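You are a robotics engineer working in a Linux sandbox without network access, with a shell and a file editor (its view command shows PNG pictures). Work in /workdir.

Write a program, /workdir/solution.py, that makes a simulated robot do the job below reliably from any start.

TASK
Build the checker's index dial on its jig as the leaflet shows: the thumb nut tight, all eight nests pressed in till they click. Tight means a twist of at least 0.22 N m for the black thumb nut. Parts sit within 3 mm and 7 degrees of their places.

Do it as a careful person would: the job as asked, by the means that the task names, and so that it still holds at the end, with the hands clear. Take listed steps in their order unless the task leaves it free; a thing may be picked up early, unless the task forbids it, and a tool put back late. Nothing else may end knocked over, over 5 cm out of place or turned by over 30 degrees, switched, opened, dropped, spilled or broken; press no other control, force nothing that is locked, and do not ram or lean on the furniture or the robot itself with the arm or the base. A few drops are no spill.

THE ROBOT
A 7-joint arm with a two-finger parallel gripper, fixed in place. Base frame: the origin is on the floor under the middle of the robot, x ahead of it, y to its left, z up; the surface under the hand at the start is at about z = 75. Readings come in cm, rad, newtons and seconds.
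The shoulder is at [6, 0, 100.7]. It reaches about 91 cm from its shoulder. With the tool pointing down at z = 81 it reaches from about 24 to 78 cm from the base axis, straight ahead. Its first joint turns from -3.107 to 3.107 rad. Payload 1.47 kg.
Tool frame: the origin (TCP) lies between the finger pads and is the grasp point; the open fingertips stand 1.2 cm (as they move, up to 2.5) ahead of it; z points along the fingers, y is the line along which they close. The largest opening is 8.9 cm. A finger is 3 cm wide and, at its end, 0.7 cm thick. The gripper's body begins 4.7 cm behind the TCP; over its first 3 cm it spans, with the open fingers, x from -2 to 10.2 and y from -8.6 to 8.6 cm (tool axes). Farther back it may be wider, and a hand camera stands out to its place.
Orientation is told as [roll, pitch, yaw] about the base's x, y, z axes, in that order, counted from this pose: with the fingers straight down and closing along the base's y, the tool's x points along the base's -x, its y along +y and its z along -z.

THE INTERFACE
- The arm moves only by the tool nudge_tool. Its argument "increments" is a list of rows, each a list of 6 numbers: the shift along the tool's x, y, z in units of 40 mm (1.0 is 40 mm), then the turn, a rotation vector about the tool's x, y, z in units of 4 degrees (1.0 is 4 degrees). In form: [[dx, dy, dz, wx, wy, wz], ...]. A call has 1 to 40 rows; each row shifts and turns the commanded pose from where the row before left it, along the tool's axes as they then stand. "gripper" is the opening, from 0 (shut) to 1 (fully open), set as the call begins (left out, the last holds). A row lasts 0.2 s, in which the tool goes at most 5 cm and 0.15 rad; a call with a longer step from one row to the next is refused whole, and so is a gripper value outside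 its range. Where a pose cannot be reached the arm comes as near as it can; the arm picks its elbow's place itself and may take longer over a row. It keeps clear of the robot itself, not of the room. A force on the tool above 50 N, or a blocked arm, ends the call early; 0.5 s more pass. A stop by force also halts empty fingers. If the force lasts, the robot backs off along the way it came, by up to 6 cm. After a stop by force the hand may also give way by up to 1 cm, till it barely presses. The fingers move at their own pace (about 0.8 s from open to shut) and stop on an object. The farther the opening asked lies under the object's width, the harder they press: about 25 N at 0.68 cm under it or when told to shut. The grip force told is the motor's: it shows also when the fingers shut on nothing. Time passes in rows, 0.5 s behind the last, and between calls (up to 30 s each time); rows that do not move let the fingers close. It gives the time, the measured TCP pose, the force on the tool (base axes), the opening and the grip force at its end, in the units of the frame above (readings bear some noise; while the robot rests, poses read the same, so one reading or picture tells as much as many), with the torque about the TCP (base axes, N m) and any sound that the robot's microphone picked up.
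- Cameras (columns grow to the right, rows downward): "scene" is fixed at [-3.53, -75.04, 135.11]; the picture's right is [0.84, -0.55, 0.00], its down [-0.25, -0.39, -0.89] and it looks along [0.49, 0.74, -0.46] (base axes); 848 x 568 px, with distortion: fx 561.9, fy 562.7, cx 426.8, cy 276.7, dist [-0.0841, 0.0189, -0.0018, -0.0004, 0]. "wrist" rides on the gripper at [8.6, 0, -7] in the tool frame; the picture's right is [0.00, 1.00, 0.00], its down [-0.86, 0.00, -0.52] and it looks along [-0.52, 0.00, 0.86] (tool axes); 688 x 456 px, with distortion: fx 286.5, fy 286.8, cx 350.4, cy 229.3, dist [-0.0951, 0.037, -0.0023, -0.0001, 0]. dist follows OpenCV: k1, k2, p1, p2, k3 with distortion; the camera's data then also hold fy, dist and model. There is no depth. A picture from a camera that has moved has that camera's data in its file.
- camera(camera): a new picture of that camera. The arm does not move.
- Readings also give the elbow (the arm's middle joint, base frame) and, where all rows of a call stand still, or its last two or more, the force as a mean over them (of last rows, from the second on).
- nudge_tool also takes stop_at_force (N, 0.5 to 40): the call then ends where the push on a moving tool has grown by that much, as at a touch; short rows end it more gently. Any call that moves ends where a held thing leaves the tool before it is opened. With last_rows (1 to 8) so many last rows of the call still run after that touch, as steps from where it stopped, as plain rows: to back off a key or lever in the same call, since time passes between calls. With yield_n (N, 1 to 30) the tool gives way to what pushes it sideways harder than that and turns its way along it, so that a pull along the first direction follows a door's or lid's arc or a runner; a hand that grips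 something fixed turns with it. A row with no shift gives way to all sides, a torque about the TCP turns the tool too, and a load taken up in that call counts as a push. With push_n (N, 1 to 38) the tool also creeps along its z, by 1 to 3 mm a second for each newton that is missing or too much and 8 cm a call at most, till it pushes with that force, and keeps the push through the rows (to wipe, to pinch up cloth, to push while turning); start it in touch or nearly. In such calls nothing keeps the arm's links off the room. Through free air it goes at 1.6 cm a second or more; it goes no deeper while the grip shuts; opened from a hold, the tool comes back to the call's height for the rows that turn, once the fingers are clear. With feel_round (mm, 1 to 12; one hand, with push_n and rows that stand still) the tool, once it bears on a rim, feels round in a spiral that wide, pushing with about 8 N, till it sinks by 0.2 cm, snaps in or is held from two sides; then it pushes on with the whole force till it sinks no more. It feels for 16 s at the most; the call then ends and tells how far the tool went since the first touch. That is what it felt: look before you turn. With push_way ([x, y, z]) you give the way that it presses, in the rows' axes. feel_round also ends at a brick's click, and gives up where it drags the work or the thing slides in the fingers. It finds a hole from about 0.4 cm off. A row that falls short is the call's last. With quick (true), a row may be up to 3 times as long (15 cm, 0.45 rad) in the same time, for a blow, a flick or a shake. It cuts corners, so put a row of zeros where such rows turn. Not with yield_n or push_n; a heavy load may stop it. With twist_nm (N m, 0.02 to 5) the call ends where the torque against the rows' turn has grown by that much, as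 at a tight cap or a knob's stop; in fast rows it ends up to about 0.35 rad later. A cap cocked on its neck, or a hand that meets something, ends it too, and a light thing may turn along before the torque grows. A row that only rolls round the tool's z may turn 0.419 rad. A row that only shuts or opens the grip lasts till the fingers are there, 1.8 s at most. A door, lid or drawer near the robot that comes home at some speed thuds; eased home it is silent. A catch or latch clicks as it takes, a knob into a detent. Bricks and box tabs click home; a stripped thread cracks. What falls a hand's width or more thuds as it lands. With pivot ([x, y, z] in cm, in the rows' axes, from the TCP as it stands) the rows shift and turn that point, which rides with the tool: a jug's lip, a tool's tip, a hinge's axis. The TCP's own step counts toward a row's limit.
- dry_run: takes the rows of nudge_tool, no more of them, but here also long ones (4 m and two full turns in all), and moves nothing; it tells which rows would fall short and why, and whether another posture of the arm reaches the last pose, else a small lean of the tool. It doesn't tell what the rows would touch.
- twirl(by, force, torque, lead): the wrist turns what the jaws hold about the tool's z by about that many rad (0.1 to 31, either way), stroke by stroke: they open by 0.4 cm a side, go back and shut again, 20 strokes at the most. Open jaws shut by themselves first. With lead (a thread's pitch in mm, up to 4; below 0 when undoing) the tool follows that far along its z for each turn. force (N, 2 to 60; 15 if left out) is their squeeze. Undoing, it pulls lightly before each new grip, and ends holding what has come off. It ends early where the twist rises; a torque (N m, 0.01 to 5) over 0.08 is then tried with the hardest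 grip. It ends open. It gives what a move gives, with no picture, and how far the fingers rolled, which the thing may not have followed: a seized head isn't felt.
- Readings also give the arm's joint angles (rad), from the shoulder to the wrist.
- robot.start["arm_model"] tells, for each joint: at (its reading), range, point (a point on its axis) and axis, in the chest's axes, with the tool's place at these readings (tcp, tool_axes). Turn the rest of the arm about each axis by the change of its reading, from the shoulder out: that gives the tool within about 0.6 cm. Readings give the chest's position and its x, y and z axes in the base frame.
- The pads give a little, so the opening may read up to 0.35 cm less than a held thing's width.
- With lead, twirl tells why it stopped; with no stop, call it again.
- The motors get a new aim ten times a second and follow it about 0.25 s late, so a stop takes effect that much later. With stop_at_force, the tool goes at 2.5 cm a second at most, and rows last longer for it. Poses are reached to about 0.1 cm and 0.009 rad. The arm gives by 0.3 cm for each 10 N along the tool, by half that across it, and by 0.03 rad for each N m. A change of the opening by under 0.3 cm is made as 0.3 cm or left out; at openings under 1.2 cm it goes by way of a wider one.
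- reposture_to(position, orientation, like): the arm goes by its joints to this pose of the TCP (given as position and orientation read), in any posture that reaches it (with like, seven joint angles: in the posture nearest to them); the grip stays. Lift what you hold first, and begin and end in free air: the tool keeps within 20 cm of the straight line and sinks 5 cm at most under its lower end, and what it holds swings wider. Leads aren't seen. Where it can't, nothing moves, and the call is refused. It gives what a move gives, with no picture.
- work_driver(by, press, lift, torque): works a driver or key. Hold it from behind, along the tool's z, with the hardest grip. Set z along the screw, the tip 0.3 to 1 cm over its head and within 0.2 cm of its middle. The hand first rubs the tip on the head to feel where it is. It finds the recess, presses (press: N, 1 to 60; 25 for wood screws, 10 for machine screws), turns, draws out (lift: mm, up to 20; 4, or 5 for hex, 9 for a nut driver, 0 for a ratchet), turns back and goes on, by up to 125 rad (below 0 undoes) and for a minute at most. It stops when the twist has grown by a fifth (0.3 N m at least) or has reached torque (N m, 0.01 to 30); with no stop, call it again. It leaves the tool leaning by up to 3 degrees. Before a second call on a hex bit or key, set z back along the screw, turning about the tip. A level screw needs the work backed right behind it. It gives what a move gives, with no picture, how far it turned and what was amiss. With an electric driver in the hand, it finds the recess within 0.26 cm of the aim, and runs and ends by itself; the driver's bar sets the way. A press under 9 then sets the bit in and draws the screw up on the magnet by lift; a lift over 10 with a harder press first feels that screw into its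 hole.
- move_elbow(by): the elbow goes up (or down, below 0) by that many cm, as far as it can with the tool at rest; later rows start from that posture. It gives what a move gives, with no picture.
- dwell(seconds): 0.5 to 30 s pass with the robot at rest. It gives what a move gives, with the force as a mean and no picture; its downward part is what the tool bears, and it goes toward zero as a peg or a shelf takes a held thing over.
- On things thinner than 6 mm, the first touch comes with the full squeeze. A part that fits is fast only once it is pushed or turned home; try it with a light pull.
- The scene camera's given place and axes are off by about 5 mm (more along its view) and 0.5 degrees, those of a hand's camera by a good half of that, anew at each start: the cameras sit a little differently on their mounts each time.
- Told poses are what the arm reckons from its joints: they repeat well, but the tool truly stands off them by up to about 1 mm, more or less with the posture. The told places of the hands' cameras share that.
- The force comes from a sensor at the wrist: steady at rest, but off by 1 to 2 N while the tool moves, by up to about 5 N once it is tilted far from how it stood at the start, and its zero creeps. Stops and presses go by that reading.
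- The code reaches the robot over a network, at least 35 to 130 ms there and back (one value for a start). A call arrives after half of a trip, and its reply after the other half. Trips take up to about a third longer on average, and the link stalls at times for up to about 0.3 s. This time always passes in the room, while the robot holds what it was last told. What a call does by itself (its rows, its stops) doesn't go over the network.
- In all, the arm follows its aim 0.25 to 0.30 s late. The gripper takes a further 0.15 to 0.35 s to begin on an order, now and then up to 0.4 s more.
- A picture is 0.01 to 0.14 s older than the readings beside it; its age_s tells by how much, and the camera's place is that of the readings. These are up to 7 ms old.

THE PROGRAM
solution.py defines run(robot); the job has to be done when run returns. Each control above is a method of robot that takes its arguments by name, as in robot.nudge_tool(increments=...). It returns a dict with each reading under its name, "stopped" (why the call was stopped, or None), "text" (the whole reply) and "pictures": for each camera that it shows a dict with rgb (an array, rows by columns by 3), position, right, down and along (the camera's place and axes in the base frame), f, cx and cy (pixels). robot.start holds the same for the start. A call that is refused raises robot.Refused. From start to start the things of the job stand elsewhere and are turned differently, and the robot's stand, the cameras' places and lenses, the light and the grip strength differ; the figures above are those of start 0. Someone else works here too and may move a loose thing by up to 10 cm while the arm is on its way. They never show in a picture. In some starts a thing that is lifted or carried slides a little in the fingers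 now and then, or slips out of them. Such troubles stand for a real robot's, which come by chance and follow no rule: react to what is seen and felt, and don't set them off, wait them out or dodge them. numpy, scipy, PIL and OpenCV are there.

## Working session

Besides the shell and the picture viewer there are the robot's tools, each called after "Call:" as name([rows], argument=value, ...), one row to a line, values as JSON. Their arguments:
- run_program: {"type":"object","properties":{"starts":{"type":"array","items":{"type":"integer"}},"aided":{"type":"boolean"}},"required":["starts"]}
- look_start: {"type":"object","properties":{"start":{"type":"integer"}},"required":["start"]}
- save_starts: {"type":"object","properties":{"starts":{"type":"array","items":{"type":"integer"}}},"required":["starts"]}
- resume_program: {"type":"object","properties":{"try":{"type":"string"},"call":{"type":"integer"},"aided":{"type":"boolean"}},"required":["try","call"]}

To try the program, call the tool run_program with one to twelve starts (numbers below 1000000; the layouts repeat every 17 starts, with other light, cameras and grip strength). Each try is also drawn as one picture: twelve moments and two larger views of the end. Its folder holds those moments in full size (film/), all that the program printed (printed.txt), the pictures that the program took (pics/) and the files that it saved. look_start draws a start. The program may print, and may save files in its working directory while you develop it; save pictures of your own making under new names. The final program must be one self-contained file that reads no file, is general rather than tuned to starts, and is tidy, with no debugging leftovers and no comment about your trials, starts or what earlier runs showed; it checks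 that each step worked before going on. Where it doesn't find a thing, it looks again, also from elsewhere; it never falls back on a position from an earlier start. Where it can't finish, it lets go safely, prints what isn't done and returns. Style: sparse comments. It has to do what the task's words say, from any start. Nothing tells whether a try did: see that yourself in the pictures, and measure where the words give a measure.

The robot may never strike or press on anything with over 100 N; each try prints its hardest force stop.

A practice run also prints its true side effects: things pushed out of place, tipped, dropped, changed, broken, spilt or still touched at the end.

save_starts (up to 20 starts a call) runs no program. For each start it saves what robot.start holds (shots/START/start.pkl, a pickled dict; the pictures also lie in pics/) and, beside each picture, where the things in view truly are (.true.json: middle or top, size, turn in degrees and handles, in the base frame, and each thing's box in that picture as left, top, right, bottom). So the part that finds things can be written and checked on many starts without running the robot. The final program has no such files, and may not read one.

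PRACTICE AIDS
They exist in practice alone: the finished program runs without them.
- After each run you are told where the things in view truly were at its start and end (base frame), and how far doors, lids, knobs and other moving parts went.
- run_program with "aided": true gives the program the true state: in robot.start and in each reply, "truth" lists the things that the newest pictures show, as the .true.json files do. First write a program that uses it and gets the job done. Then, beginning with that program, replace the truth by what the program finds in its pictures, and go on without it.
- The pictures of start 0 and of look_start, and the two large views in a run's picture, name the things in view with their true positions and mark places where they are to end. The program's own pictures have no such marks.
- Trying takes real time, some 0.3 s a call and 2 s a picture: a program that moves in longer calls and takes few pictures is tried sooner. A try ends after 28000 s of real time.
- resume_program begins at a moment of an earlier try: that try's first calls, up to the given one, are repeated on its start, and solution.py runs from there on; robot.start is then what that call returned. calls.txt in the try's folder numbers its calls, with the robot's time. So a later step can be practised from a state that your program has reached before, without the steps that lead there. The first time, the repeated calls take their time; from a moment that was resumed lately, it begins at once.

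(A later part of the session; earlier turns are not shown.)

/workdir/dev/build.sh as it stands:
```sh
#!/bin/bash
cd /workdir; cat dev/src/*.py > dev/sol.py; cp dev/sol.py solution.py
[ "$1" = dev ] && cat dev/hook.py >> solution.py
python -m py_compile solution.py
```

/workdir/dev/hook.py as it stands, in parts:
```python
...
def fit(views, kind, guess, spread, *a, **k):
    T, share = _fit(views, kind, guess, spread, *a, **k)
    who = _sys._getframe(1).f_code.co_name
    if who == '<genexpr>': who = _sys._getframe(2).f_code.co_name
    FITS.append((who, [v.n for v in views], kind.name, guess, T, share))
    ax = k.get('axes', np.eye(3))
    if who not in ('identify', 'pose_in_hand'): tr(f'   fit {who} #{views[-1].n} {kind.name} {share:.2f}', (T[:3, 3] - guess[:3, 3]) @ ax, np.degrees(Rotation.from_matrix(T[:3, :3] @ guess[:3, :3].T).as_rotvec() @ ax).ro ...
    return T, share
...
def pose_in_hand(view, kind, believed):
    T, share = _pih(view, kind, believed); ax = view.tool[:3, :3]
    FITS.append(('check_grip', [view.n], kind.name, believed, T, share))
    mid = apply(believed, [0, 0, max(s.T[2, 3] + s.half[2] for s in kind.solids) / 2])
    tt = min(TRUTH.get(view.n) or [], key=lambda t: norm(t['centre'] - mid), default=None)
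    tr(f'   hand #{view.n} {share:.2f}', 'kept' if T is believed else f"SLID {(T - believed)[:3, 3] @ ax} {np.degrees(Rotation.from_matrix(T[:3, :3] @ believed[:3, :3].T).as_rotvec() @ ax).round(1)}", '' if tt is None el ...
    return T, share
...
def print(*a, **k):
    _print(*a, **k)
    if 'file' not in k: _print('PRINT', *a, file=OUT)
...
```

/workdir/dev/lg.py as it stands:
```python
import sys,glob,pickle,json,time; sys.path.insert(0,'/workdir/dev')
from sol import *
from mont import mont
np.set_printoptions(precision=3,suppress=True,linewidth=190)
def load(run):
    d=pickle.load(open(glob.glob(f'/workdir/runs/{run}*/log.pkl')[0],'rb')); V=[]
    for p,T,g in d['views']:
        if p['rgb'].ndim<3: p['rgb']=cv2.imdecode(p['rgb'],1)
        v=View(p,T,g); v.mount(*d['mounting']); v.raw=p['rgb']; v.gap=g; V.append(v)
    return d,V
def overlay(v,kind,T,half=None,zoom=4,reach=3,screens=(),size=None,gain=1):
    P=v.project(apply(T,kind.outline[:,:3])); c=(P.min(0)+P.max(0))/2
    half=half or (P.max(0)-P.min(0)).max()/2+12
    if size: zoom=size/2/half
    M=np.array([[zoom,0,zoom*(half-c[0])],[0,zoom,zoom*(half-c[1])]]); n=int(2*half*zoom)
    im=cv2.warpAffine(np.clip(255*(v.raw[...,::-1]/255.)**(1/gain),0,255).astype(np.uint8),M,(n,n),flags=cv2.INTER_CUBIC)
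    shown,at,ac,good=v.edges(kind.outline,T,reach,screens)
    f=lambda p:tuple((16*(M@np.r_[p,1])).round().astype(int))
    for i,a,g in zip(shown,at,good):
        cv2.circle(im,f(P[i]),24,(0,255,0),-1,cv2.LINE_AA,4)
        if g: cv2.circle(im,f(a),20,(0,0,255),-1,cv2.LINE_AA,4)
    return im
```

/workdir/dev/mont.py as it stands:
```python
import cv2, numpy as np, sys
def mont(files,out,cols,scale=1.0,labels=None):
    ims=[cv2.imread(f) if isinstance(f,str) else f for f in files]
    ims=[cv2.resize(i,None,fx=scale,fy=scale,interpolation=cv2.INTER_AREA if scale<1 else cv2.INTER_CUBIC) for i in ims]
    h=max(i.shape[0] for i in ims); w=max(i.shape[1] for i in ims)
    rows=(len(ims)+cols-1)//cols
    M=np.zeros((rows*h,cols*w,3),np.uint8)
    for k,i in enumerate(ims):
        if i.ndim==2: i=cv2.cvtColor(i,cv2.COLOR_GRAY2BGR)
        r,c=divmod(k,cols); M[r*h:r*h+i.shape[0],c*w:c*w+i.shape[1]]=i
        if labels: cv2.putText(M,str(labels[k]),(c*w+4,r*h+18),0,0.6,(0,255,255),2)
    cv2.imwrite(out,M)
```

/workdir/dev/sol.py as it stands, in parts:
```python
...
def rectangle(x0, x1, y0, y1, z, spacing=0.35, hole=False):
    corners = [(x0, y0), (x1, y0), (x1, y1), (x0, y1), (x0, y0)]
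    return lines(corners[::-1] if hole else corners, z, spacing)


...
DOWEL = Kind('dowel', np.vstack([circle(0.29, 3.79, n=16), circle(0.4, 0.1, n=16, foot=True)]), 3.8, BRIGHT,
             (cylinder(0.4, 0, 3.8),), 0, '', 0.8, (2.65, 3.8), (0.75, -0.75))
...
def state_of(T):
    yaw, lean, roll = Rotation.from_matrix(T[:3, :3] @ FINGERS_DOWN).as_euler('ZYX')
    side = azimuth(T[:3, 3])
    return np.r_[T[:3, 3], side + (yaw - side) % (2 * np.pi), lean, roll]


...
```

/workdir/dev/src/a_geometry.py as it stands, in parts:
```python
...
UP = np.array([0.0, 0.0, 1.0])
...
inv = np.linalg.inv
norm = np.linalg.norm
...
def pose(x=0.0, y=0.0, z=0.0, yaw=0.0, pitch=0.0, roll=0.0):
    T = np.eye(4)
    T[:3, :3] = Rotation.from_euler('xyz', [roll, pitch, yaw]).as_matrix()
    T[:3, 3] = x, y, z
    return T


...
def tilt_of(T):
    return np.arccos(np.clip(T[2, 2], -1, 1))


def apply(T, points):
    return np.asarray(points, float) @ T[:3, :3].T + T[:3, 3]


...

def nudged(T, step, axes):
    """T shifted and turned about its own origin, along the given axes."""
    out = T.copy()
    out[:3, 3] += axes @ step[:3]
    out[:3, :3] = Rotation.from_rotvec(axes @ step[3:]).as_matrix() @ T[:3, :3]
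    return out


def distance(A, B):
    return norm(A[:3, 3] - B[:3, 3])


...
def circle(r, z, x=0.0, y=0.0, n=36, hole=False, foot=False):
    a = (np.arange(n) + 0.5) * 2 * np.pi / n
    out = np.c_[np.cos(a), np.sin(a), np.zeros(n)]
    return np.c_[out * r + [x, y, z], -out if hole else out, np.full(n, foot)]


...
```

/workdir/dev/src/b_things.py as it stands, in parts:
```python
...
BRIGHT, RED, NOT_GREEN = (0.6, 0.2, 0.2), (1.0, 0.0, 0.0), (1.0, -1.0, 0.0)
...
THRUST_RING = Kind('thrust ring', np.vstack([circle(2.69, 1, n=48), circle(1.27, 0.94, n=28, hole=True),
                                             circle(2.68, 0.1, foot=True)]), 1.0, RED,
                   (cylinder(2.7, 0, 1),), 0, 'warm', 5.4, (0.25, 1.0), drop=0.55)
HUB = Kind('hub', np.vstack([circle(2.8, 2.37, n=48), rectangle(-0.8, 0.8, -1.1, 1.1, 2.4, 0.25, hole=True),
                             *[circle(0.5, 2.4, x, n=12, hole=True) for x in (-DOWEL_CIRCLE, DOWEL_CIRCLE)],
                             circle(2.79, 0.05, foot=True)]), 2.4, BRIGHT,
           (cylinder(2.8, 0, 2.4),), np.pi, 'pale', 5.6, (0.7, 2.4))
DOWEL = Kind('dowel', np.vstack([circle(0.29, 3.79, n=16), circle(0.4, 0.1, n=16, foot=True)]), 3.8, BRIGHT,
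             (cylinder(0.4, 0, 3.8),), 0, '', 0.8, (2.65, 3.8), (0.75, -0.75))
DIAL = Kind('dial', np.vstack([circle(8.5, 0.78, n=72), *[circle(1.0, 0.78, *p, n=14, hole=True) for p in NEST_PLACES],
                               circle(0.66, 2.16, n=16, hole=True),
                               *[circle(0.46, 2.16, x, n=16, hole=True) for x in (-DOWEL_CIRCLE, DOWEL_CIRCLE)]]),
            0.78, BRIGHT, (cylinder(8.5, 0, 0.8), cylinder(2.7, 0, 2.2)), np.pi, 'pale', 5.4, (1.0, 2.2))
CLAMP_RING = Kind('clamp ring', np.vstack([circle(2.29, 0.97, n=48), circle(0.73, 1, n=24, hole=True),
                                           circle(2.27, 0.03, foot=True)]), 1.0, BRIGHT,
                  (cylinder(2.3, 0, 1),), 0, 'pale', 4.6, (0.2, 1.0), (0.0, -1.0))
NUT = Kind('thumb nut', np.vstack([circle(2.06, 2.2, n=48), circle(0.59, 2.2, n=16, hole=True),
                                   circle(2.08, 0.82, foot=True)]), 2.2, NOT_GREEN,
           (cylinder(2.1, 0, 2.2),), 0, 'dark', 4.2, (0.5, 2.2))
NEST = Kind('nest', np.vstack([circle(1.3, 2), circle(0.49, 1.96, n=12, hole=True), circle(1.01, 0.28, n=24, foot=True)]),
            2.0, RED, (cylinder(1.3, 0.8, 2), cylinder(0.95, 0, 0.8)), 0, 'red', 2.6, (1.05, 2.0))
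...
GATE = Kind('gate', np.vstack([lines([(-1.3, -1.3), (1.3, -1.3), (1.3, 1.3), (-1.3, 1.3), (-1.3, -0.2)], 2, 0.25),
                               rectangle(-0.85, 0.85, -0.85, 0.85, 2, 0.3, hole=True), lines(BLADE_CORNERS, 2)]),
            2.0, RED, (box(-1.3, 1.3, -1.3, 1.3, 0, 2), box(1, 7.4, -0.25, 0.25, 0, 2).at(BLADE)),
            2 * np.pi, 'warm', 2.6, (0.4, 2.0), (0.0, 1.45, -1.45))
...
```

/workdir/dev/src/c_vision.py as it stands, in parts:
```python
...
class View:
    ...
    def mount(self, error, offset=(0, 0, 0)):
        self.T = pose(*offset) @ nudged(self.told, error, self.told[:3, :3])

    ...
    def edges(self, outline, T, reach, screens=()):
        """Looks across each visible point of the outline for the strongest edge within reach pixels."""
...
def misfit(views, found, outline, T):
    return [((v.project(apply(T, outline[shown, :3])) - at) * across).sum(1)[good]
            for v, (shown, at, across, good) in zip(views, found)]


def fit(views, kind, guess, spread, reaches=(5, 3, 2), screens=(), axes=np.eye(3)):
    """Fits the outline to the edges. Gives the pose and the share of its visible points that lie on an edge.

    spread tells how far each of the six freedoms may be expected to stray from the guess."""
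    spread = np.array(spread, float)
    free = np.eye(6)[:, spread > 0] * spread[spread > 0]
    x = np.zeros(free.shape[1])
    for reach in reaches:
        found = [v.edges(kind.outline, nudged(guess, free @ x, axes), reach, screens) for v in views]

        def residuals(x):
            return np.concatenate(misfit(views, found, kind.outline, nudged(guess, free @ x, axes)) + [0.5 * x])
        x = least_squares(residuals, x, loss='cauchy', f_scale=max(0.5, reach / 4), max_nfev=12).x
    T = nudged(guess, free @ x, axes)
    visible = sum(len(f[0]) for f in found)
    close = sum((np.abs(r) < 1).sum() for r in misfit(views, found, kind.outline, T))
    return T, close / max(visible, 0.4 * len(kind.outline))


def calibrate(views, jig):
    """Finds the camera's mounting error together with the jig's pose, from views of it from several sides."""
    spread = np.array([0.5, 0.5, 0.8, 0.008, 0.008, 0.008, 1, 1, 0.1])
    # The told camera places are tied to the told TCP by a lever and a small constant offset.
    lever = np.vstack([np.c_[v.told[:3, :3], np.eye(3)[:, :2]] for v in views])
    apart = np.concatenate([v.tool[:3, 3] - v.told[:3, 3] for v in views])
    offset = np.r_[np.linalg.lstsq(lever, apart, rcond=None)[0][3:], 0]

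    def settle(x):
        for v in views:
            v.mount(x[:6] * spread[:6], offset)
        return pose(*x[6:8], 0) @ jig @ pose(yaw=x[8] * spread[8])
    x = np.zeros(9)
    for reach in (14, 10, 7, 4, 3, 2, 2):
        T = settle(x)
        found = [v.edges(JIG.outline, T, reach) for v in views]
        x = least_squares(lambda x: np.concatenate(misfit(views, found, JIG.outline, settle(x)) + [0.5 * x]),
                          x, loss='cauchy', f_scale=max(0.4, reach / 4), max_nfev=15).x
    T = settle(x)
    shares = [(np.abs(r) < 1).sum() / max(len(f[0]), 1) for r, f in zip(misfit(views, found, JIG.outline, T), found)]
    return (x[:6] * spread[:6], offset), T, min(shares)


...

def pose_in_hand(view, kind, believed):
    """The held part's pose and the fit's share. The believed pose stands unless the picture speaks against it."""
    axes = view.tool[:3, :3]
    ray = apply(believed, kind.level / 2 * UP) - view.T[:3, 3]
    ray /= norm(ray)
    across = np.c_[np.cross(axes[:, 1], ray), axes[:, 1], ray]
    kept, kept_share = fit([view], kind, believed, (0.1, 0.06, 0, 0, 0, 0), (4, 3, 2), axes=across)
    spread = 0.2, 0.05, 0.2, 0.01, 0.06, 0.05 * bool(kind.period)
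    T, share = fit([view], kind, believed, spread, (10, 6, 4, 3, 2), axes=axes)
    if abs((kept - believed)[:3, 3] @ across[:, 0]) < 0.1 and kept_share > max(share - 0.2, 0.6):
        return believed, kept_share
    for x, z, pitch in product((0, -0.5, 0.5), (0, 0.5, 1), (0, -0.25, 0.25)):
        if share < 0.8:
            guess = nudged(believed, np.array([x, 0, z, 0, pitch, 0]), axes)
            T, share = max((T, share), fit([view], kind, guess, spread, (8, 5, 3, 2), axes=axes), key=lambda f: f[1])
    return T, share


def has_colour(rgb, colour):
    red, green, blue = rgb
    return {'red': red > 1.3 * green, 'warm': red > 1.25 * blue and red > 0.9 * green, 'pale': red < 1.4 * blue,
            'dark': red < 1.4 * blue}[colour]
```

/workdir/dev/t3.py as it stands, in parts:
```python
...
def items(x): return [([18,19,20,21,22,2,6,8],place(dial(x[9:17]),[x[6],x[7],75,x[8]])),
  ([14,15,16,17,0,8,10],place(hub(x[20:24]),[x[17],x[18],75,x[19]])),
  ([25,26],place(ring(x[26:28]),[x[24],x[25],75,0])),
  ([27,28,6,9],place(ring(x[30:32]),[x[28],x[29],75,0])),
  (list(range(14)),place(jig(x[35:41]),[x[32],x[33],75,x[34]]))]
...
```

```bash
cd /workdir; for s in 18 27; do echo "-- $s"; awk '/^== dowel 1/{p=1} p' runs/016_start$s/trace.txt | grep -v "it sank and" | cut -c1-150; done; for s in 17 20 22 23 24 25; do echo "-- $s"; awk '/^== dowel 1/{p=1} /^== dial/{p=0} p' runs/016_start$s/trace.txt | grep -v "it sank and\|fit sight\|==" | cut -c1-150; done
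```

```text
-- 18
== dowel 1 in the hub t=213.9
  pick [21.5   7.86  0.5 ] turn [299.  -8.]
   fit sight #30 dowel block 0.98 [-0.13  0.07  0.  ] [0.  0.  0.1]
   fit sight #30 dowel block 0.97 [ 0.13 -0.06  0.  ] [0. 0. 0.]
   fit pick #31 dowel 0.81 [ 0.18 -0.11  0.  ] [0. 0. 0.]
  held [-0.58  0.    5.42] 0.8
   hand #32 1.00 kept true [ 0.04  0.06 -0.03] tilt 1
  release [-1.76 -0.03  3.  ] [0.0, 0.0, 0.5]
   fit confirm #33 dowel 0.90 [ 0.   -0.05  0.11] [0. 0. 0.]
== dowel 2 in the hub t=246.4
  pick [25.9   7.92  0.5 ] turn [65. -8.]
   fit sight #34 dowel block 1.00 [ 0.15 -0.16  0.  ] [0. 0. 0.]
   fit sight #34 dowel block 1.00 [-0.02 -0.02  0.  ] [ 0.  0. -0.]
   fit pick #35 dowel 0.65 [ 0.02 -0.05  0.  ] [0. 0. 0.]
  held [-0.25  0.    5.39] 0.8
   hand #36 0.91 SLID [-1.76  0.01  2.55] [-0.  34.5  0. ] true [-0.2   0.09  0.05] tilt 2
  caught [1.85 0.02 5.68]
  felt 14 [ 1.32 -0.08  1.97] [-0.2, 0.9, 0.5]
   hand #37 0.95 kept true [ 2.6   0.04 -2.98] tilt 35
  caught [ 1.86 -0.07  5.69]
  felt 14 [ 1.1  -0.01  2.29] [-0.3, 1.5, 1.1]
   hand #38 1.00 kept true [ 2.61  0.09 -3.06] tilt 35
  caught [1.81 0.03 5.68]
  felt 14 [1.26 0.15 2.07] [-0.7, 1.7, 0.8]
PRINT dowel 2 in the hub: the part does not go in
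  PUT BACK 309.9 [ 1.2   0.1  13.02] 0.8
   hand #39 1.00 kept true [ 2.57  0.01 -3.05] tilt 34
  release [26.14  7.91  0.82] [0.1, 0.2, 0.2]
survey 46 [('dial', 13.9, 44.9), ('gate', 51.8, 38.1), ('dowel', 54.8, 27.0), ('dowel', 53.2, 28.5), ('dowel', 56.3, 25.4), ('nest', 52.3, 12.4), ('ne
== dowel 2 in the hub t=344.6
  pick [21.48  7.85  0.5 ] turn [31. -8.]
   fit sight #46 dowel block 0.99 [ 0.   -0.04  0.  ] [0. 0. 0.]
   fit sight #46 dowel block 0.99 [-0.1   0.03  0.  ] [0. 0. 0.]
  release None [0.1, 0.2, 0.2]
-- 27
== dowel 1 in the hub t=148.6
  pick [21.4   7.97  0.5 ] turn [251.   8.]
   fit sight #21 dowel block 1.00 [ 0.17 -0.19  0.  ] [ 0.   0.  -0.1]
   fit sight #21 dowel block 1.00 [-0.07  0.    0.  ] [ 0.   0.  -0.1]
   fit pick #22 dowel 0.75 [-0.14 -0.07  0.  ] [0. 0. 0.]
  held [0.11 0.   5.38] 0.81
   hand #23 0.90 kept true [ 0.09  0.04 -0.02] tilt 0
  caught [-1.84  0.18  5.38]
  felt 14 [-1.89  0.07  2.76] [-0.2, 0.4, 0.8]
  release [-1.89  0.07  2.76] [-0.2, 0.4, 0.8]
   fit confirm #24 dowel 0.69 [ 0.05 -0.01 -0.23] [0. 0. 0.]
== dowel 2 in the hub t=179.0
  pick [25.78  8.38  0.5 ] turn [44. -8.]
   fit sight #25 dowel block 0.97 [-0.2  -0.05  0.  ] [0.  0.  0.3]
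   fit sight #25 dowel block 0.97 [-0.02 -0.02  0.  ] [0.  0.  0.3]
   fit pick #26 dowel 0.50 [-0.3  -0.04  0.  ] [0. 0. 0.]
  held [0.01 0.   5.36] 0.81
   hand #27 0.82 SLID [-1.97 -0.02  2.32] [ 0.1 33.2 -0. ] true [-0.49 -0.01  0.1 ] tilt 2
  caught [1.9  0.06 5.39]
  felt 14 [ 1.53 -0.09  2.09] [0.1, 0.9, 1.2]
   hand #28 0.95 kept true [ 2.4  -0.05 -2.73] tilt 33
  caught [1.8  0.02 5.24]
  felt 14 [1.46 0.04 2.17] [0.1, 1.2, 1.0]
   hand #29 0.91 kept true [ 2.44 -0.05 -2.76] tilt 33
  caught [1.87 0.07 5.35]
  felt 14 [ 1.56 -0.03  2.06] [-0.1, 1.2, 1.1]
PRINT dowel 2 in the hub: the part does not go in
  PUT BACK 236.9 [ 1.55 -0.04 12.99] 0.81
   hand #30 0.86 kept true [ 2.39  0.02 -2.71] tilt 33
  release [25.93  7.78 -0.04] [0.2, 0.2, 0.0]
survey 36 [('dial', 35.4, 8.9), ('gate', 59.3, -21.8), ('dowel', 53.1, -34.8), ('dowel', 52.9, -32.6), ('dowel', 53.3, -37.0), ('nest', 42.9, -35.5), 
== dowel 2 in the hub t=271.3
  pick [21.63  7.93  0.5 ] turn [41. -8.]
   fit sight #36 dowel block 1.00 [-0.    0.09  0.  ] [ 0.   0.  -0.1]
   fit sight #36 dowel block 1.00 [-0.03  0.11  0.  ] [ 0.   0.  -0.1]
  release None [0.2, 0.1, 0.2]
-- 17
  pick [25.8   4.57  0.5 ] turn [114.   8.]
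   fit pick #22 dowel 0.70 [0.04 0.08 0.  ] [0. 0. 0.]
  held [0.31 0.   5.47] 0.8
   hand #23 0.75 kept true [ 0.01 -0.05  0.  ] tilt 0
  release [-1.84  0.01  2.96] [-0.1, 1.4, 0.8]
   fit confirm #24 dowel 0.94 [ 0.04 -0.01 -0.07] [0. 0. 0.]
  pick [29.54  6.88  0.5 ] turn [75. -8.]
   fit pick #26 dowel 0.86 [ 0.1  -0.03  0.  ] [0. 0. 0.]
  held [-0.35  0.    5.46] 0.8
   hand #27 1.00 kept true [ 0.02 -0.1   0.03] tilt 1
  release [1.81 0.09 2.99] [-0.4, -0.1, 1.0]
   fit confirm #28 dowel 0.55 [-0.    0.    0.09] [0. 0. 0.]
-- 20
  pick [15.85  9.64  0.5 ] turn [273.  -8.]
   fit pick #22 dowel 0.76 [ 0.1  -0.25  0.  ] [0. 0. 0.]
  held [-0.58  0.    5.4 ] 0.79
   hand #23 0.94 kept true [ 0.18 -0.02 -0.08] tilt 1
  release [-1.77  0.04  2.98] [-0.1, 0.0, 0.8]
   fit confirm #24 dowel 0.76 [-0.04 -0.    0.08] [0. 0. 0.]
  pick [19.73  7.55  0.5 ] turn [220.   8.]
   fit pick #26 dowel 0.80 [ 0.02 -0.    0.  ] [0. 0. 0.]
  held [0.4  0.   5.38] 0.79
   hand #27 0.95 kept true [ 0.06  0.02 -0.02] tilt 1
  caught [1.89 0.02 5.15]
  felt 14 [ 1.8  -0.05  2.91] [0.4, -1.1, 0.7]
  release [ 1.8  -0.05  2.91] [0.4, -1.1, 0.7]
   fit confirm #28 dowel 1.00 [-0.04 -0.01  0.07] [0. 0. 0.]
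-- 22
  pick [14.77 10.7   0.5 ] turn [277.  -8.]
   fit pick #22 dowel 0.68 [-0.04 -0.19  0.  ] [0. 0. 0.]
  held [-0.58  0.    5.42] 0.81
   hand #23 1.00 kept true [ 0.1   0.07 -0.06] tilt 0
  release [-1.82 -0.01  2.97] [0.0, 0.2, 0.7]
   fit confirm #24 dowel 0.80 [-0.05 -0.    0.17] [0. 0. 0.]
  pick [19.11  9.96  0.5 ] turn [208.   8.]
   fit pick #26 dowel 0.80 [0.03 0.04 0.  ] [0. 0. 0.]
  held [0.32 0.   5.32] 0.81
   hand #27 0.85 kept true [ 0.   -0.04 -0.02] tilt 2
  release [ 1.8  -0.04  3.02] [-0.1, 0.0, 0.7]
   fit confirm #28 dowel 1.00 [-0.09 -0.   -0.13] [0. 0. 0.]
-- 23
  pick [10.06  8.75  0.5 ] turn [278.  -8.]
   fit pick #24 dowel 0.73 [ 0.07 -0.18  0.  ] [0. 0. 0.]
  held [-0.47  0.    5.42] 0.8
   hand #25 1.00 kept true [-0.   -0.04 -0.04] tilt 1
  release [-1.82  0.04  3.01] [0.2, 0.0, 0.8]
   fit confirm #26 dowel 0.80 [-0.02 -0.    0.14] [0. 0. 0.]
  pick [14.46  8.89  0.5 ] turn [285.   8.]
   fit pick #28 dowel 0.70 [0.01 0.04 0.  ] [0. 0. 0.]
  held [0.47 0.   5.46] 0.8
   hand #29 0.80 kept true [ 0.01  0.04 -0.1 ] tilt 1
  caught [1.92 0.05 5.16]
  felt 14 [ 1.81 -0.05  2.81] [0.4, 2.4, 5.6]
  release [ 1.81 -0.05  2.81] [0.4, 2.4, 5.6]
   fit confirm #30 dowel 0.94 [-0.07 -0.01  0.05] [0. 0. 0.]
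-- 24
  pick [25.59  6.66  0.5 ] turn [126.   8.]
   fit pick #30 dowel 0.65 [-0.04  0.1   0.  ] [0. 0. 0.]
  held [0.26 0.   5.39] 0.8
   hand #31 0.89 kept true [-0.07  0.    0.03] tilt 1
  release [-1.85  0.05  3.12] [-0.2, 0.6, 0.5]
   fit confirm #32 dowel 0.62 [ 0.05 -0.   -0.19] [0. 0. 0.]
  pick [29.97  6.98  0.5 ] turn [73. -8.]
   fit pick #34 dowel 0.77 [0.1  0.08 0.  ] [0. 0. 0.]
  held [-0.44  0.    5.46] 0.8
   hand #35 1.00 kept true [ 0.03 -0.05 -0.06] tilt 0
  caught [1.86 0.11 5.12]
  felt 14 [ 1.46 -0.07  2.64] [-0.2, -0.2, 0.6]
  release [ 1.46 -0.07  2.64] [-0.2, -0.2, 0.6]
   fit confirm #36 dowel 0.65 [-0.1   0.    0.13] [0. 0. 0.]
-- 25
  pick [26.66  5.97  0.5 ] turn [126.   8.]
   fit pick #23 dowel 0.70 [-0.11  0.1   0.  ] [0. 0. 0.]
  held [0.25 0.   5.45] 0.8
   hand #24 0.85 kept true [ 0.05 -0.01 -0.03] tilt 1
  release [-1.84  0.05  3.01] [-0.2, -0.8, 1.2]
   fit confirm #25 dowel 0.69 [0.11 0.   0.04] [0. 0. 0.]
  pick [30.72  4.27  0.5 ] turn [283.   8.]
   fit pick #27 dowel 0.63 [ 0.14 -0.12  0.  ] [0. 0. 0.]
  held [0.14 0.   5.49] 0.8
   hand #28 0.79 kept true [-0.01  0.03  0.02] tilt 3
  release [1.82 0.05 2.97] [-0.4, -0.7, 0.9]
   fit confirm #29 dowel 0.94 [ 0.02  0.09 -0.01] [0. 0. 0.]
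```

```bash
cd /workdir/dev; cat > t14.py <<'E'
from lg import *
ims=[]
for run,NS in (('016_start27',(22,23,26,27)),('016_start18',(31,32,35,36)),('016_start24',(30,31,34,35))):
    d,V=load(run)
    for who,ns,name,g,T,sh in d['fits']:
        if who in('check_grip','pick') and ns[-1] in NS:
            ims.append(overlay(V[ns[-1]],DOWEL,g,size=440,gain=1.3,half=50))
cv2.imwrite('m1.png',np.vstack([np.hstack(ims[i:i+4]) for i in (0,4,8)]))
E
python t14.py
```

```text
(no output)
```

View /workdir/dev/m1.png

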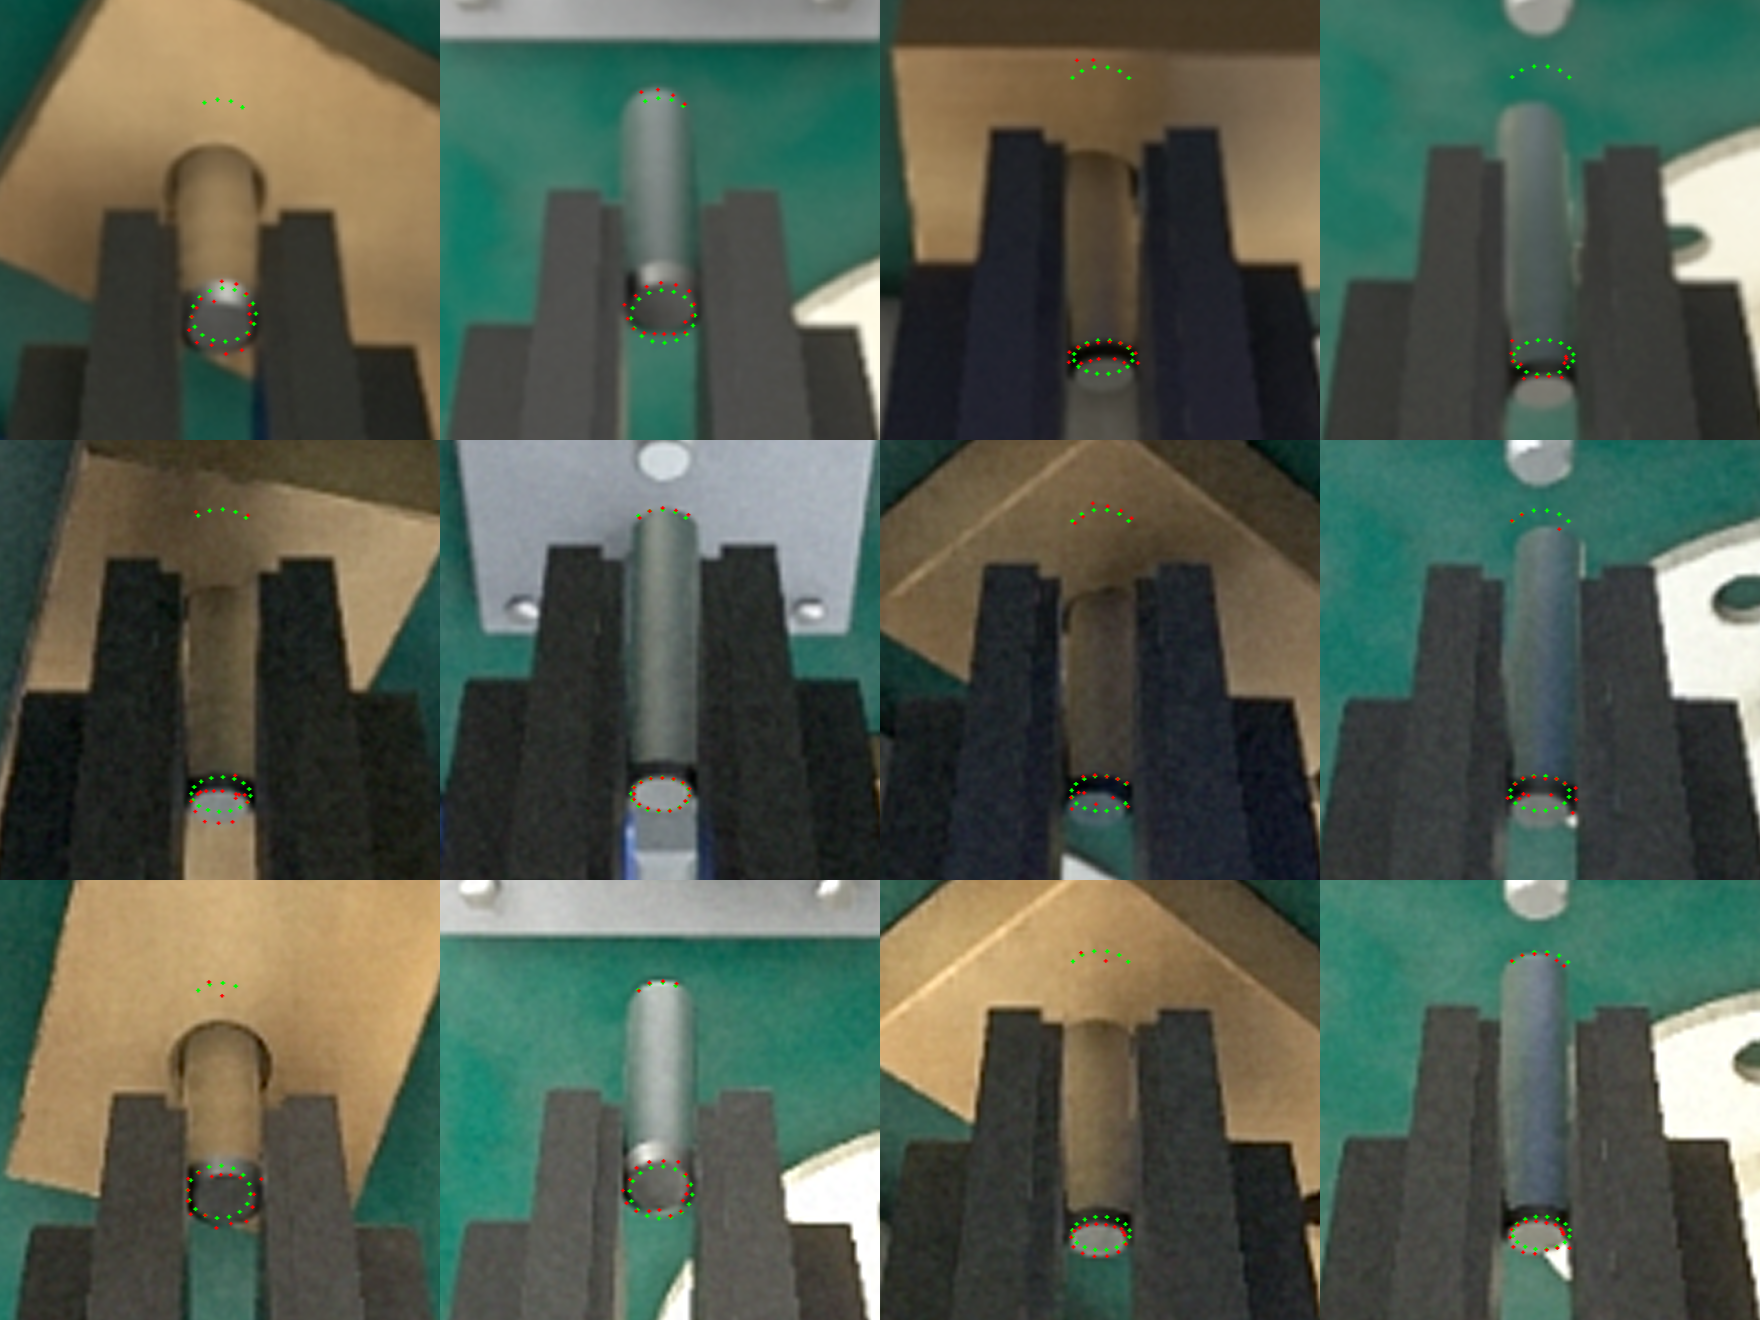

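```bash
cd /workdir; python - <<'E'
def sub(f,a,b):
    s=open('dev/src/'+f).read(); assert a in s,(f,a); open('dev/src/'+f,'w').write(s.replace(a,b,1))
def between(f,a,b,new):
    s=open('dev/src/'+f).read(); i=s.index(a); j=s.index(b,i); open('dev/src/'+f,'w').write(s[:i]+new+s[j:])
sub('b_things.py',"np.vstack([circle(0.29, 3.79, n=16), circle(0.4, 0.1, n=16, foot=True)]), 3.8, BRIGHT,","np.vstack([circle(0.29, 3.79, n=16), circle(0.4, 3.67, n=16, foot=True),\n                                 circle(0.4, 0.1, n=40, foot=True)]), 3.8, BRIGHT,")
sub('a_geometry.py','''def nudged(T, step, axes):
    """T shifted and turned about its own origin, along the given axes."""
    out = T.copy()
    out[:3, 3] += axes @ step[:3]
    out[:3, :3] = Rotation.from_rotvec(axes @ step[3:]).as_matrix() @ T[:3, :3]
    return out
''','''def nudged(T, step, frame):
    """T shifted along the frame's axes and turned about them."""
    change = np.eye(4)
    change[:3, :3], change[:3, 3] = Rotation.from_rotvec(step[3:]).as_matrix(), step[:3]
    return frame @ change @ inv(frame) @ T
''')
sub('c_vision.py',"nudged(self.told, error, self.told[:3, :3])","nudged(self.told, error, self.told)")
between('c_vision.py','def fit(','def calibrate','''def fit(views, kind, guess, spread, reaches=(5, 3, 2), screens=(), frame=None, start=np.zeros(6)):
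    """Fits the outline to the edges. Gives the pose and the share of its visible points that lie on an edge.

    spread tells how far the pose may be expected to stray from the guess, along and about the frame's axes."""
    frame = pose(*guess[:3, 3]) if frame is None else frame
    spread = np.array(spread, float)
    free = np.eye(6)[:, spread > 0] * spread[spread > 0]
    x = start[spread > 0] / spread[spread > 0]
    for reach in reaches:
        found = [v.edges(kind.outline, nudged(guess, free @ x, frame), reach, screens) for v in views]

        def residuals(x):
            return np.concatenate(misfit(views, found, kind.outline, nudged(guess, free @ x, frame)) + [0.5 * x])
        x = least_squares(residuals, x, loss='cauchy', f_scale=max(0.5, reach / 4), max_nfev=12).x
    T = nudged(guess, free @ x, frame)
    visible = sum(len(f[0]) for f in found)
    close = sum((np.abs(r) < 1).sum() for r in misfit(views, found, kind.outline, T))
    return T, close / max(visible, 0.3 * len(kind.outline))


''')
between('c_vision.py','def pose_in_hand','def has_colour','''def pose_in_hand(view, kind, believed):
    """The held part's pose and the fit's share. It may have slid along the fingers or turned between them."""
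    pads = pose(*apply(believed, np.mean(kind.band) * UP)) @ pose(*-view.tool[:3, 3]) @ view.tool
    yaw = 0.01 * bool(kind.period)
    best = fit([view], kind, believed, (0.08, 0.06, 0.005, 0, 0.003, yaw), (5, 3, 2), frame=pads)
    if best[1] > 0.7 and distance(best[0], believed) < 0.2:
        return best
    merit = best[1] - 0.5 * distance(best[0], believed)
    for z, pitch in product((0, -0.4, 0.4, 0.8, 1.2), (0, -0.2, 0.2)):
        T, share = fit([view], kind, believed, (0.02, 0.05, 0.5, 0.005, 0.05, yaw), (7, 4, 3, 2), frame=pads,
                       start=np.array([0, 0, z, 0, pitch, 0]))
        change = inv(pads) @ T @ inv(believed) @ pads
        doubt = 0.5 * abs(change[0, 3]) + 0.05 * abs(change[2, 3]) + 0.3 * tilt_of(change)
        if share - doubt > merit:
            best, merit = (T, share), share - doubt
    return best


''')
h=open('dev/hook.py').read()
h=h.replace("ax = k.get('axes', np.eye(3))","ax = np.eye(3)")
h=h.replace("'kept' if T is believed else f\"SLID {","('SLID' if distance(T, believed) > 0.2 else 'kept') + f\" {")
h=h.replace("mid = apply(believed, [0, 0,","mid = apply(T, [0, 0,").replace('f"true {','f"err {')
open('dev/hook.py','w').write(h)
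E
dev/build.sh dev; cd dev; cat > t20.py <<'E'
from lg import *
import sys,collections
KK={k.name:k for k in (THRUST_RING,HUB,DOWEL,DIAL,CLAMP_RING,NUT,NEST,GATE)}
E=collections.defaultdict(list)
for path in sorted(glob.glob('/workdir/runs/'+sys.argv[1]+'*')):
    run=path.split('/')[-1]; d,V=load(run); held=None
    for who,ns,name,g,T,sh in d['fits']:
        if name not in KK or (len(sys.argv)>2 and name not in sys.argv[2:]): continue
        v=V[ns[-1]]; k=KK[name]; ax=v.tool[:3,:3]
        def err(T):
            mid=apply(T,[0,0,max(s.T[2,3]+s.half[2] for s in k.solids)/2]) if k is not GATE else apply(T,[-2.77,-1.03,1])
            tt=min(d['truth'][ns[-1]],key=lambda t:norm(t['centre']-mid)); return (tt['centre']-mid)@ax, tt['tilt']
        if who=='pick':
            T,sh=fit([v],k,g,(0.15,0.15,0,0,0,0.05*bool(k.period)),(6,3,2))
            held=inv(v.tool)@T; held[1,3]=0; first=True; e0=err(g)[0]; e1=err(v.tool@held)[0]
        if who=='check_grip':
            b=v.tool@held; T,sh=pose_in_hand(v,k,b); held=inv(v.tool)@T; ey=err(T)[0]; held[1,3]=0
            e,tl=err(v.tool@held); eb=err(b)[0]
            if first and abs(eb[2])<.2: E[name].append(np.r_[e0[0],e1[0],eb[0],e,ey[1]])
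            if norm(e)>0.16 or sh<0.7 or name=='dowel': print(run[-2:],ns[-1],name,f'{sh:.2f}','before',eb.round(2),'after',e.round(2),'tilt',tl,round(np.degrees(tilt_of(T))))
            first=False
for n,e in E.items(): print(f'{n:12s}',len(e),np.mean(e,0).round(2),np.std(e,0).round(2))
E
time python t20.py 016
```

```text
17 23 dowel 0.90 before [ 0.01 -0.05  0.  ] after [-0.02 -0.05 -0.  ] tilt 0 1
17 27 dowel 0.97 before [ 0.03 -0.1   0.03] after [ 0.03 -0.1   0.03] tilt 1 0
17 61 nest 0.82 before [ 0.04  0.02 -0.19] after [ 0.12  0.02 -0.19] tilt 3 2
17 108 nest 0.92 before [ 0.12 -0.01 -0.18] after [ 0.15 -0.01 -0.18] tilt 1 1
17 109 nest 0.86 before [ 0.08  0.04 -0.16] after [ 0.06  0.04 -0.16] tilt 0 2
17 121 nest 0.88 before [ 0.04  0.04 -0.12] after [ 0.11  0.04 -0.12] tilt 3 4
17 134 gate 0.82 before [ 0.14  0.09 -0.07] after [ 0.12  0.12 -0.14] tilt 0 1
18 32 dowel 0.97 before [ 0.04  0.06 -0.03] after [ 0.03  0.06 -0.03] tilt 1 0
18 36 dowel 0.97 before [-0.18  0.09  0.05] after [-0.14  0.09  0.29] tilt 2 2
18 37 dowel 0.94 before [-0.12  0.05  0.29] after [-0.11  0.05  0.29] tilt 35 36
18 38 dowel 0.97 before [-0.1  0.1  0.2] after [-0.07  0.1   0.2 ] tilt 35 36
18 39 dowel 0.97 before [-0.12  0.01  0.22] after [-0.05  0.01  0.22] tilt 34 36
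20 23 dowel 0.88 before [ 0.19 -0.02 -0.08] after [ 0.16 -0.02 -0.08] tilt 1 0
20 27 dowel 0.97 before [ 0.05  0.02 -0.02] after [ 0.04  0.02 -0.02] tilt 1 1
22 23 dowel 1.00 before [ 0.1   0.07 -0.06] after [ 0.1   0.07 -0.06] tilt 0 0
22 27 dowel 0.90 before [ 0.   -0.04 -0.02] after [ 0.03 -0.04 -0.02] tilt 2 0
23 25 dowel 1.00 before [-0.   -0.04 -0.04] after [ 0.02 -0.04 -0.04] tilt 1 0
23 29 dowel 0.73 before [-0.01  0.04 -0.11] after [ 0.06  0.04 -0.11] tilt 1 0
23 48 thumb nut 0.81 before [-0.07  0.03 -0.1 ] after [ 0.13  0.03 -0.1 ] tilt 0 0
24 31 dowel 0.93 before [-0.08  0.    0.03] after [-0.12  0.    0.03] tilt 1 0
24 35 dowel 0.97 before [ 0.03 -0.05 -0.06] after [ 0.08 -0.05 -0.05] tilt 0 1
24 82 nest 0.90 before [-0.09 -0.07 -0.14] after [ 0.05 -0.07 -0.14] tilt 0 1
25 24 dowel 0.87 before [ 0.04 -0.01 -0.03] after [ 0.08 -0.01 -0.03] tilt 1 0
25 28 dowel 0.71 before [0.04 0.03 0.03] after [0.02 0.03 0.03] tilt 3 0
25 62 nest 0.82 before [-0.03  0.07  0.13] after [-0.11  0.07  0.13] tilt 3 3
25 75 nest 0.52 before [-0.07  0.04 -0.72] after [-0.08  0.05 -0.63] tilt 19 1
25 76 nest 0.49 before [-0.09  0.04 -0.61] after [-0.06  0.04 -0.48] tilt 2 25
25 77 nest 0.45 before [-0.11  0.02 -0.42] after [-0.08  0.02 -0.42] tilt 2 25
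25 122 nest 0.84 before [ 0.16 -0.    0.09] after [-0.32 -0.04  0.36] tilt 18 20
25 123 nest 0.61 before [-0.37  0.03  0.01] after [-0.49  0.06  0.41] tilt 12 14
25 132 nest 0.90 before [-0.14  0.05 -0.33] after [-0.13  0.04  0.12] tilt 1 1
25 133 nest 0.98 before [-0.08  0.    0.07] after [-0.19  0.    0.07] tilt 0 1
27 23 dowel 0.90 before [ 0.08  0.04 -0.02] after [-0.02  0.04 -0.02] tilt 0 0
27 27 dowel 0.86 before [-0.5  -0.01  0.1 ] after [-0.41 -0.07  0.58] tilt 2 4
27 28 dowel 0.80 before [-0.47 -0.1   0.53] after [-0.38 -0.1   0.53] tilt 33 37
27 29 dowel 0.73 before [-0.33 -0.11  0.49] after [-0.31 -0.11  0.49] tilt 33 37
27 30 dowel 0.74 before [-0.36 -0.03  0.54] after [-0.38 -0.03  0.54] tilt 33 37
thrust ring  8 [ 0.   -0.02 -0.03 -0.03  0.01 -0.   -0.01] [0.06 0.06 0.03 0.04 0.04 0.03 0.04]
hub          7 [ 0.03  0.04  0.03  0.01 -0.    0.   -0.03] [0.04 0.03 0.04 0.03 0.02 0.03 0.04]
dowel        16 [-0.1  -0.02 -0.01 -0.   -0.    0.03  0.  ] [0.09 0.16 0.15 0.13 0.05 0.17 0.06]
dial         6 [-0.01  0.    0.   -0.    0.   -0.01 -0.02] [0.03 0.04 0.04 0.02 0.04 0.02 0.03]
clamp ring   6 [ 0.03  0.04  0.03  0.01  0.04 -0.    0.  ] [0.03 0.03 0.08 0.06 0.03 0.03 0.04]
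thumb nut    7 [ 0.01  0.04  0.04  0.06  0.02 -0.01 -0.01] [0.07 0.05 0.06 0.07 0.05 0.05 0.05]
nest         58 [-0.01 -0.01 -0.01  0.   -0.01 -0.03 -0.  ] [0.04 0.04 0.05 0.05 0.04 0.04 0.04]
gate         6 [ 0.02  0.05  0.06  0.06  0.03 -0.03  0.  ] [0.05 0.03 0.05 0.03 0.07 0.08 0.08]
real	0m20.725s
user	0m19.613s
sys	0m1.060s
```

```bash
cd /workdir/dev; cat > t21.py <<'E'
from lg import *
for path in sorted(glob.glob('/workdir/runs/016*')):
    run=path.split('/')[-1]; d,V=load(run)
    for who,ns,name,g,T,sh in d['fits']:
        if who=='pick' and name=='dowel':
            n=ns[-1]; v=V[n]; ax=v.tool[:3,:3]; mid=apply(g,[0,0,1.9]); o=[]
            for m in (n-1,n):
                tt=min(d['truth'][m],key=lambda t:norm(t['centre']-mid)); o+=[((tt['centre']-mid)@ax).round(2),tt['tilt']]
            blk=[t for t in d['truth'][n-1] if 'holder' in t['name']]
            print(run[-2:],n,*o,'lean',round(np.degrees(state_of(v.tool)[4])), [(b['size'],b['foot_top_z']) for b in blk])
E
python t21.py
```

```text
17 22 [-0.05 -0.07 -0.01] 0 [-0.05 -0.07 -0.01] 1 lean 8 []
17 26 [-0.03 -0.17  0.  ] 0 [-0.03 -0.17  0.  ] 1 lean -8 []
18 31 [-0.15  0.02  0.02] 0 [-0.15  0.02  0.02] 1 lean -8 []
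18 35 [-0.14  0.19  0.02] 0 [-0.14 -0.01  0.02] 2 lean -8 []
20 22 [-0.15 -0.02  0.02] 0 [-0.15 -0.02  0.02] 2 lean -8 []
20 26 [0.07 0.02 0.01] 0 [0.07 0.02 0.01] 0 lean 8 []
22 22 [-0.08  0.03  0.01] 0 [-0.08  0.03  0.01] 0 lean -8 []
22 26 [ 0.02 -0.16  0.  ] 0 [ 0.01 -0.06  0.  ] 2 lean 8 []
23 24 [-0.17 -0.06  0.02] 0 [-0.17  0.04  0.02] 1 lean -8 []
23 28 [0.   0.11 0.  ] 0 [0.01 0.01 0.  ] 2 lean 8 []
24 30 [-0.14 -0.06 -0.02] 0 [-0.04 -0.02 -0.01] 1 lean 8 []
24 34 [-0.14 -0.05  0.02] 0 [-0.14 -0.05  0.02] 0 lean -8 []
25 23 [-0.05  0.03 -0.01] 0 [-0.05  0.03 -0.01] 1 lean 8 []
25 27 [-0.14  0.19 -0.02] 0 [-0.22  0.13 -0.03] 3 lean 8 []
27 22 [-0.11 -0.13 -0.01] 0 [-0.16 -0.05 -0.02] 1 lean 8 []
27 26 [-0.25 -0.14  0.04] 0 [-0.27 -0.04  0.04] 2 lean -8 []
```

```bash
cd /workdir/dev; cat > t21.py <<'E'
from lg import *
data=[]
for path in sorted(glob.glob('/workdir/runs/016*')):
    run=path.split('/')[-1]; d,V=load(run); last=None
    for who,ns,name,g,T,sh in d['fits']:
        if who=='sight' and name=='dowel block' and ns[-1]!=last:
            last=ns[-1]
            if not data or data[-1][3]!=run:
                ds=[t['centre'] for t in d['truth'][last] if 'dowel' in t['name']]; c=np.mean(ds,0)
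                print(run,len(ds),norm(np.subtract(*ds[:2])).round(2))
            T=T.copy(); T[:2,3]=c[:2]; data.append((V[last],T,0,run))
x=np.r_[4.2,1.98,1.85,np.zeros(2*len(data))]
outl=lambda x: rectangle(-x[0],x[0],-x[1],x[1],x[2],0.35*x[0]/4.2)
P=lambda x,j: pose(*x[3+2*j:5+2*j])@data[j][1]
for reach in (4,3,2,2):
    found=[v.edges(outl(x),P(x,j),reach) for j,(v,*_) in enumerate(data)]
    n=len(outl(x))
    def res(x):
        o=outl(x)
        return np.concatenate([misfit([v],[found[j]],o,P(x,j))[0] for j,(v,*_) in enumerate(data)]+[x[3:]/0.03])
    x=least_squares(res,x,loss='soft_l1',f_scale=0.7,max_nfev=10).x
print(x[:3],x[3:].std())
E
python t21.py
```

```text
016_start17 2 4.36
016_start18 2 4.38
016_start20 2 4.43
016_start22 2 4.37
016_start23 2 4.4
016_start24 2 4.42
016_start25 2 4.31
016_start27 2 4.43
[4.236 1.991 1.83 ] 0.041994799444739245
```

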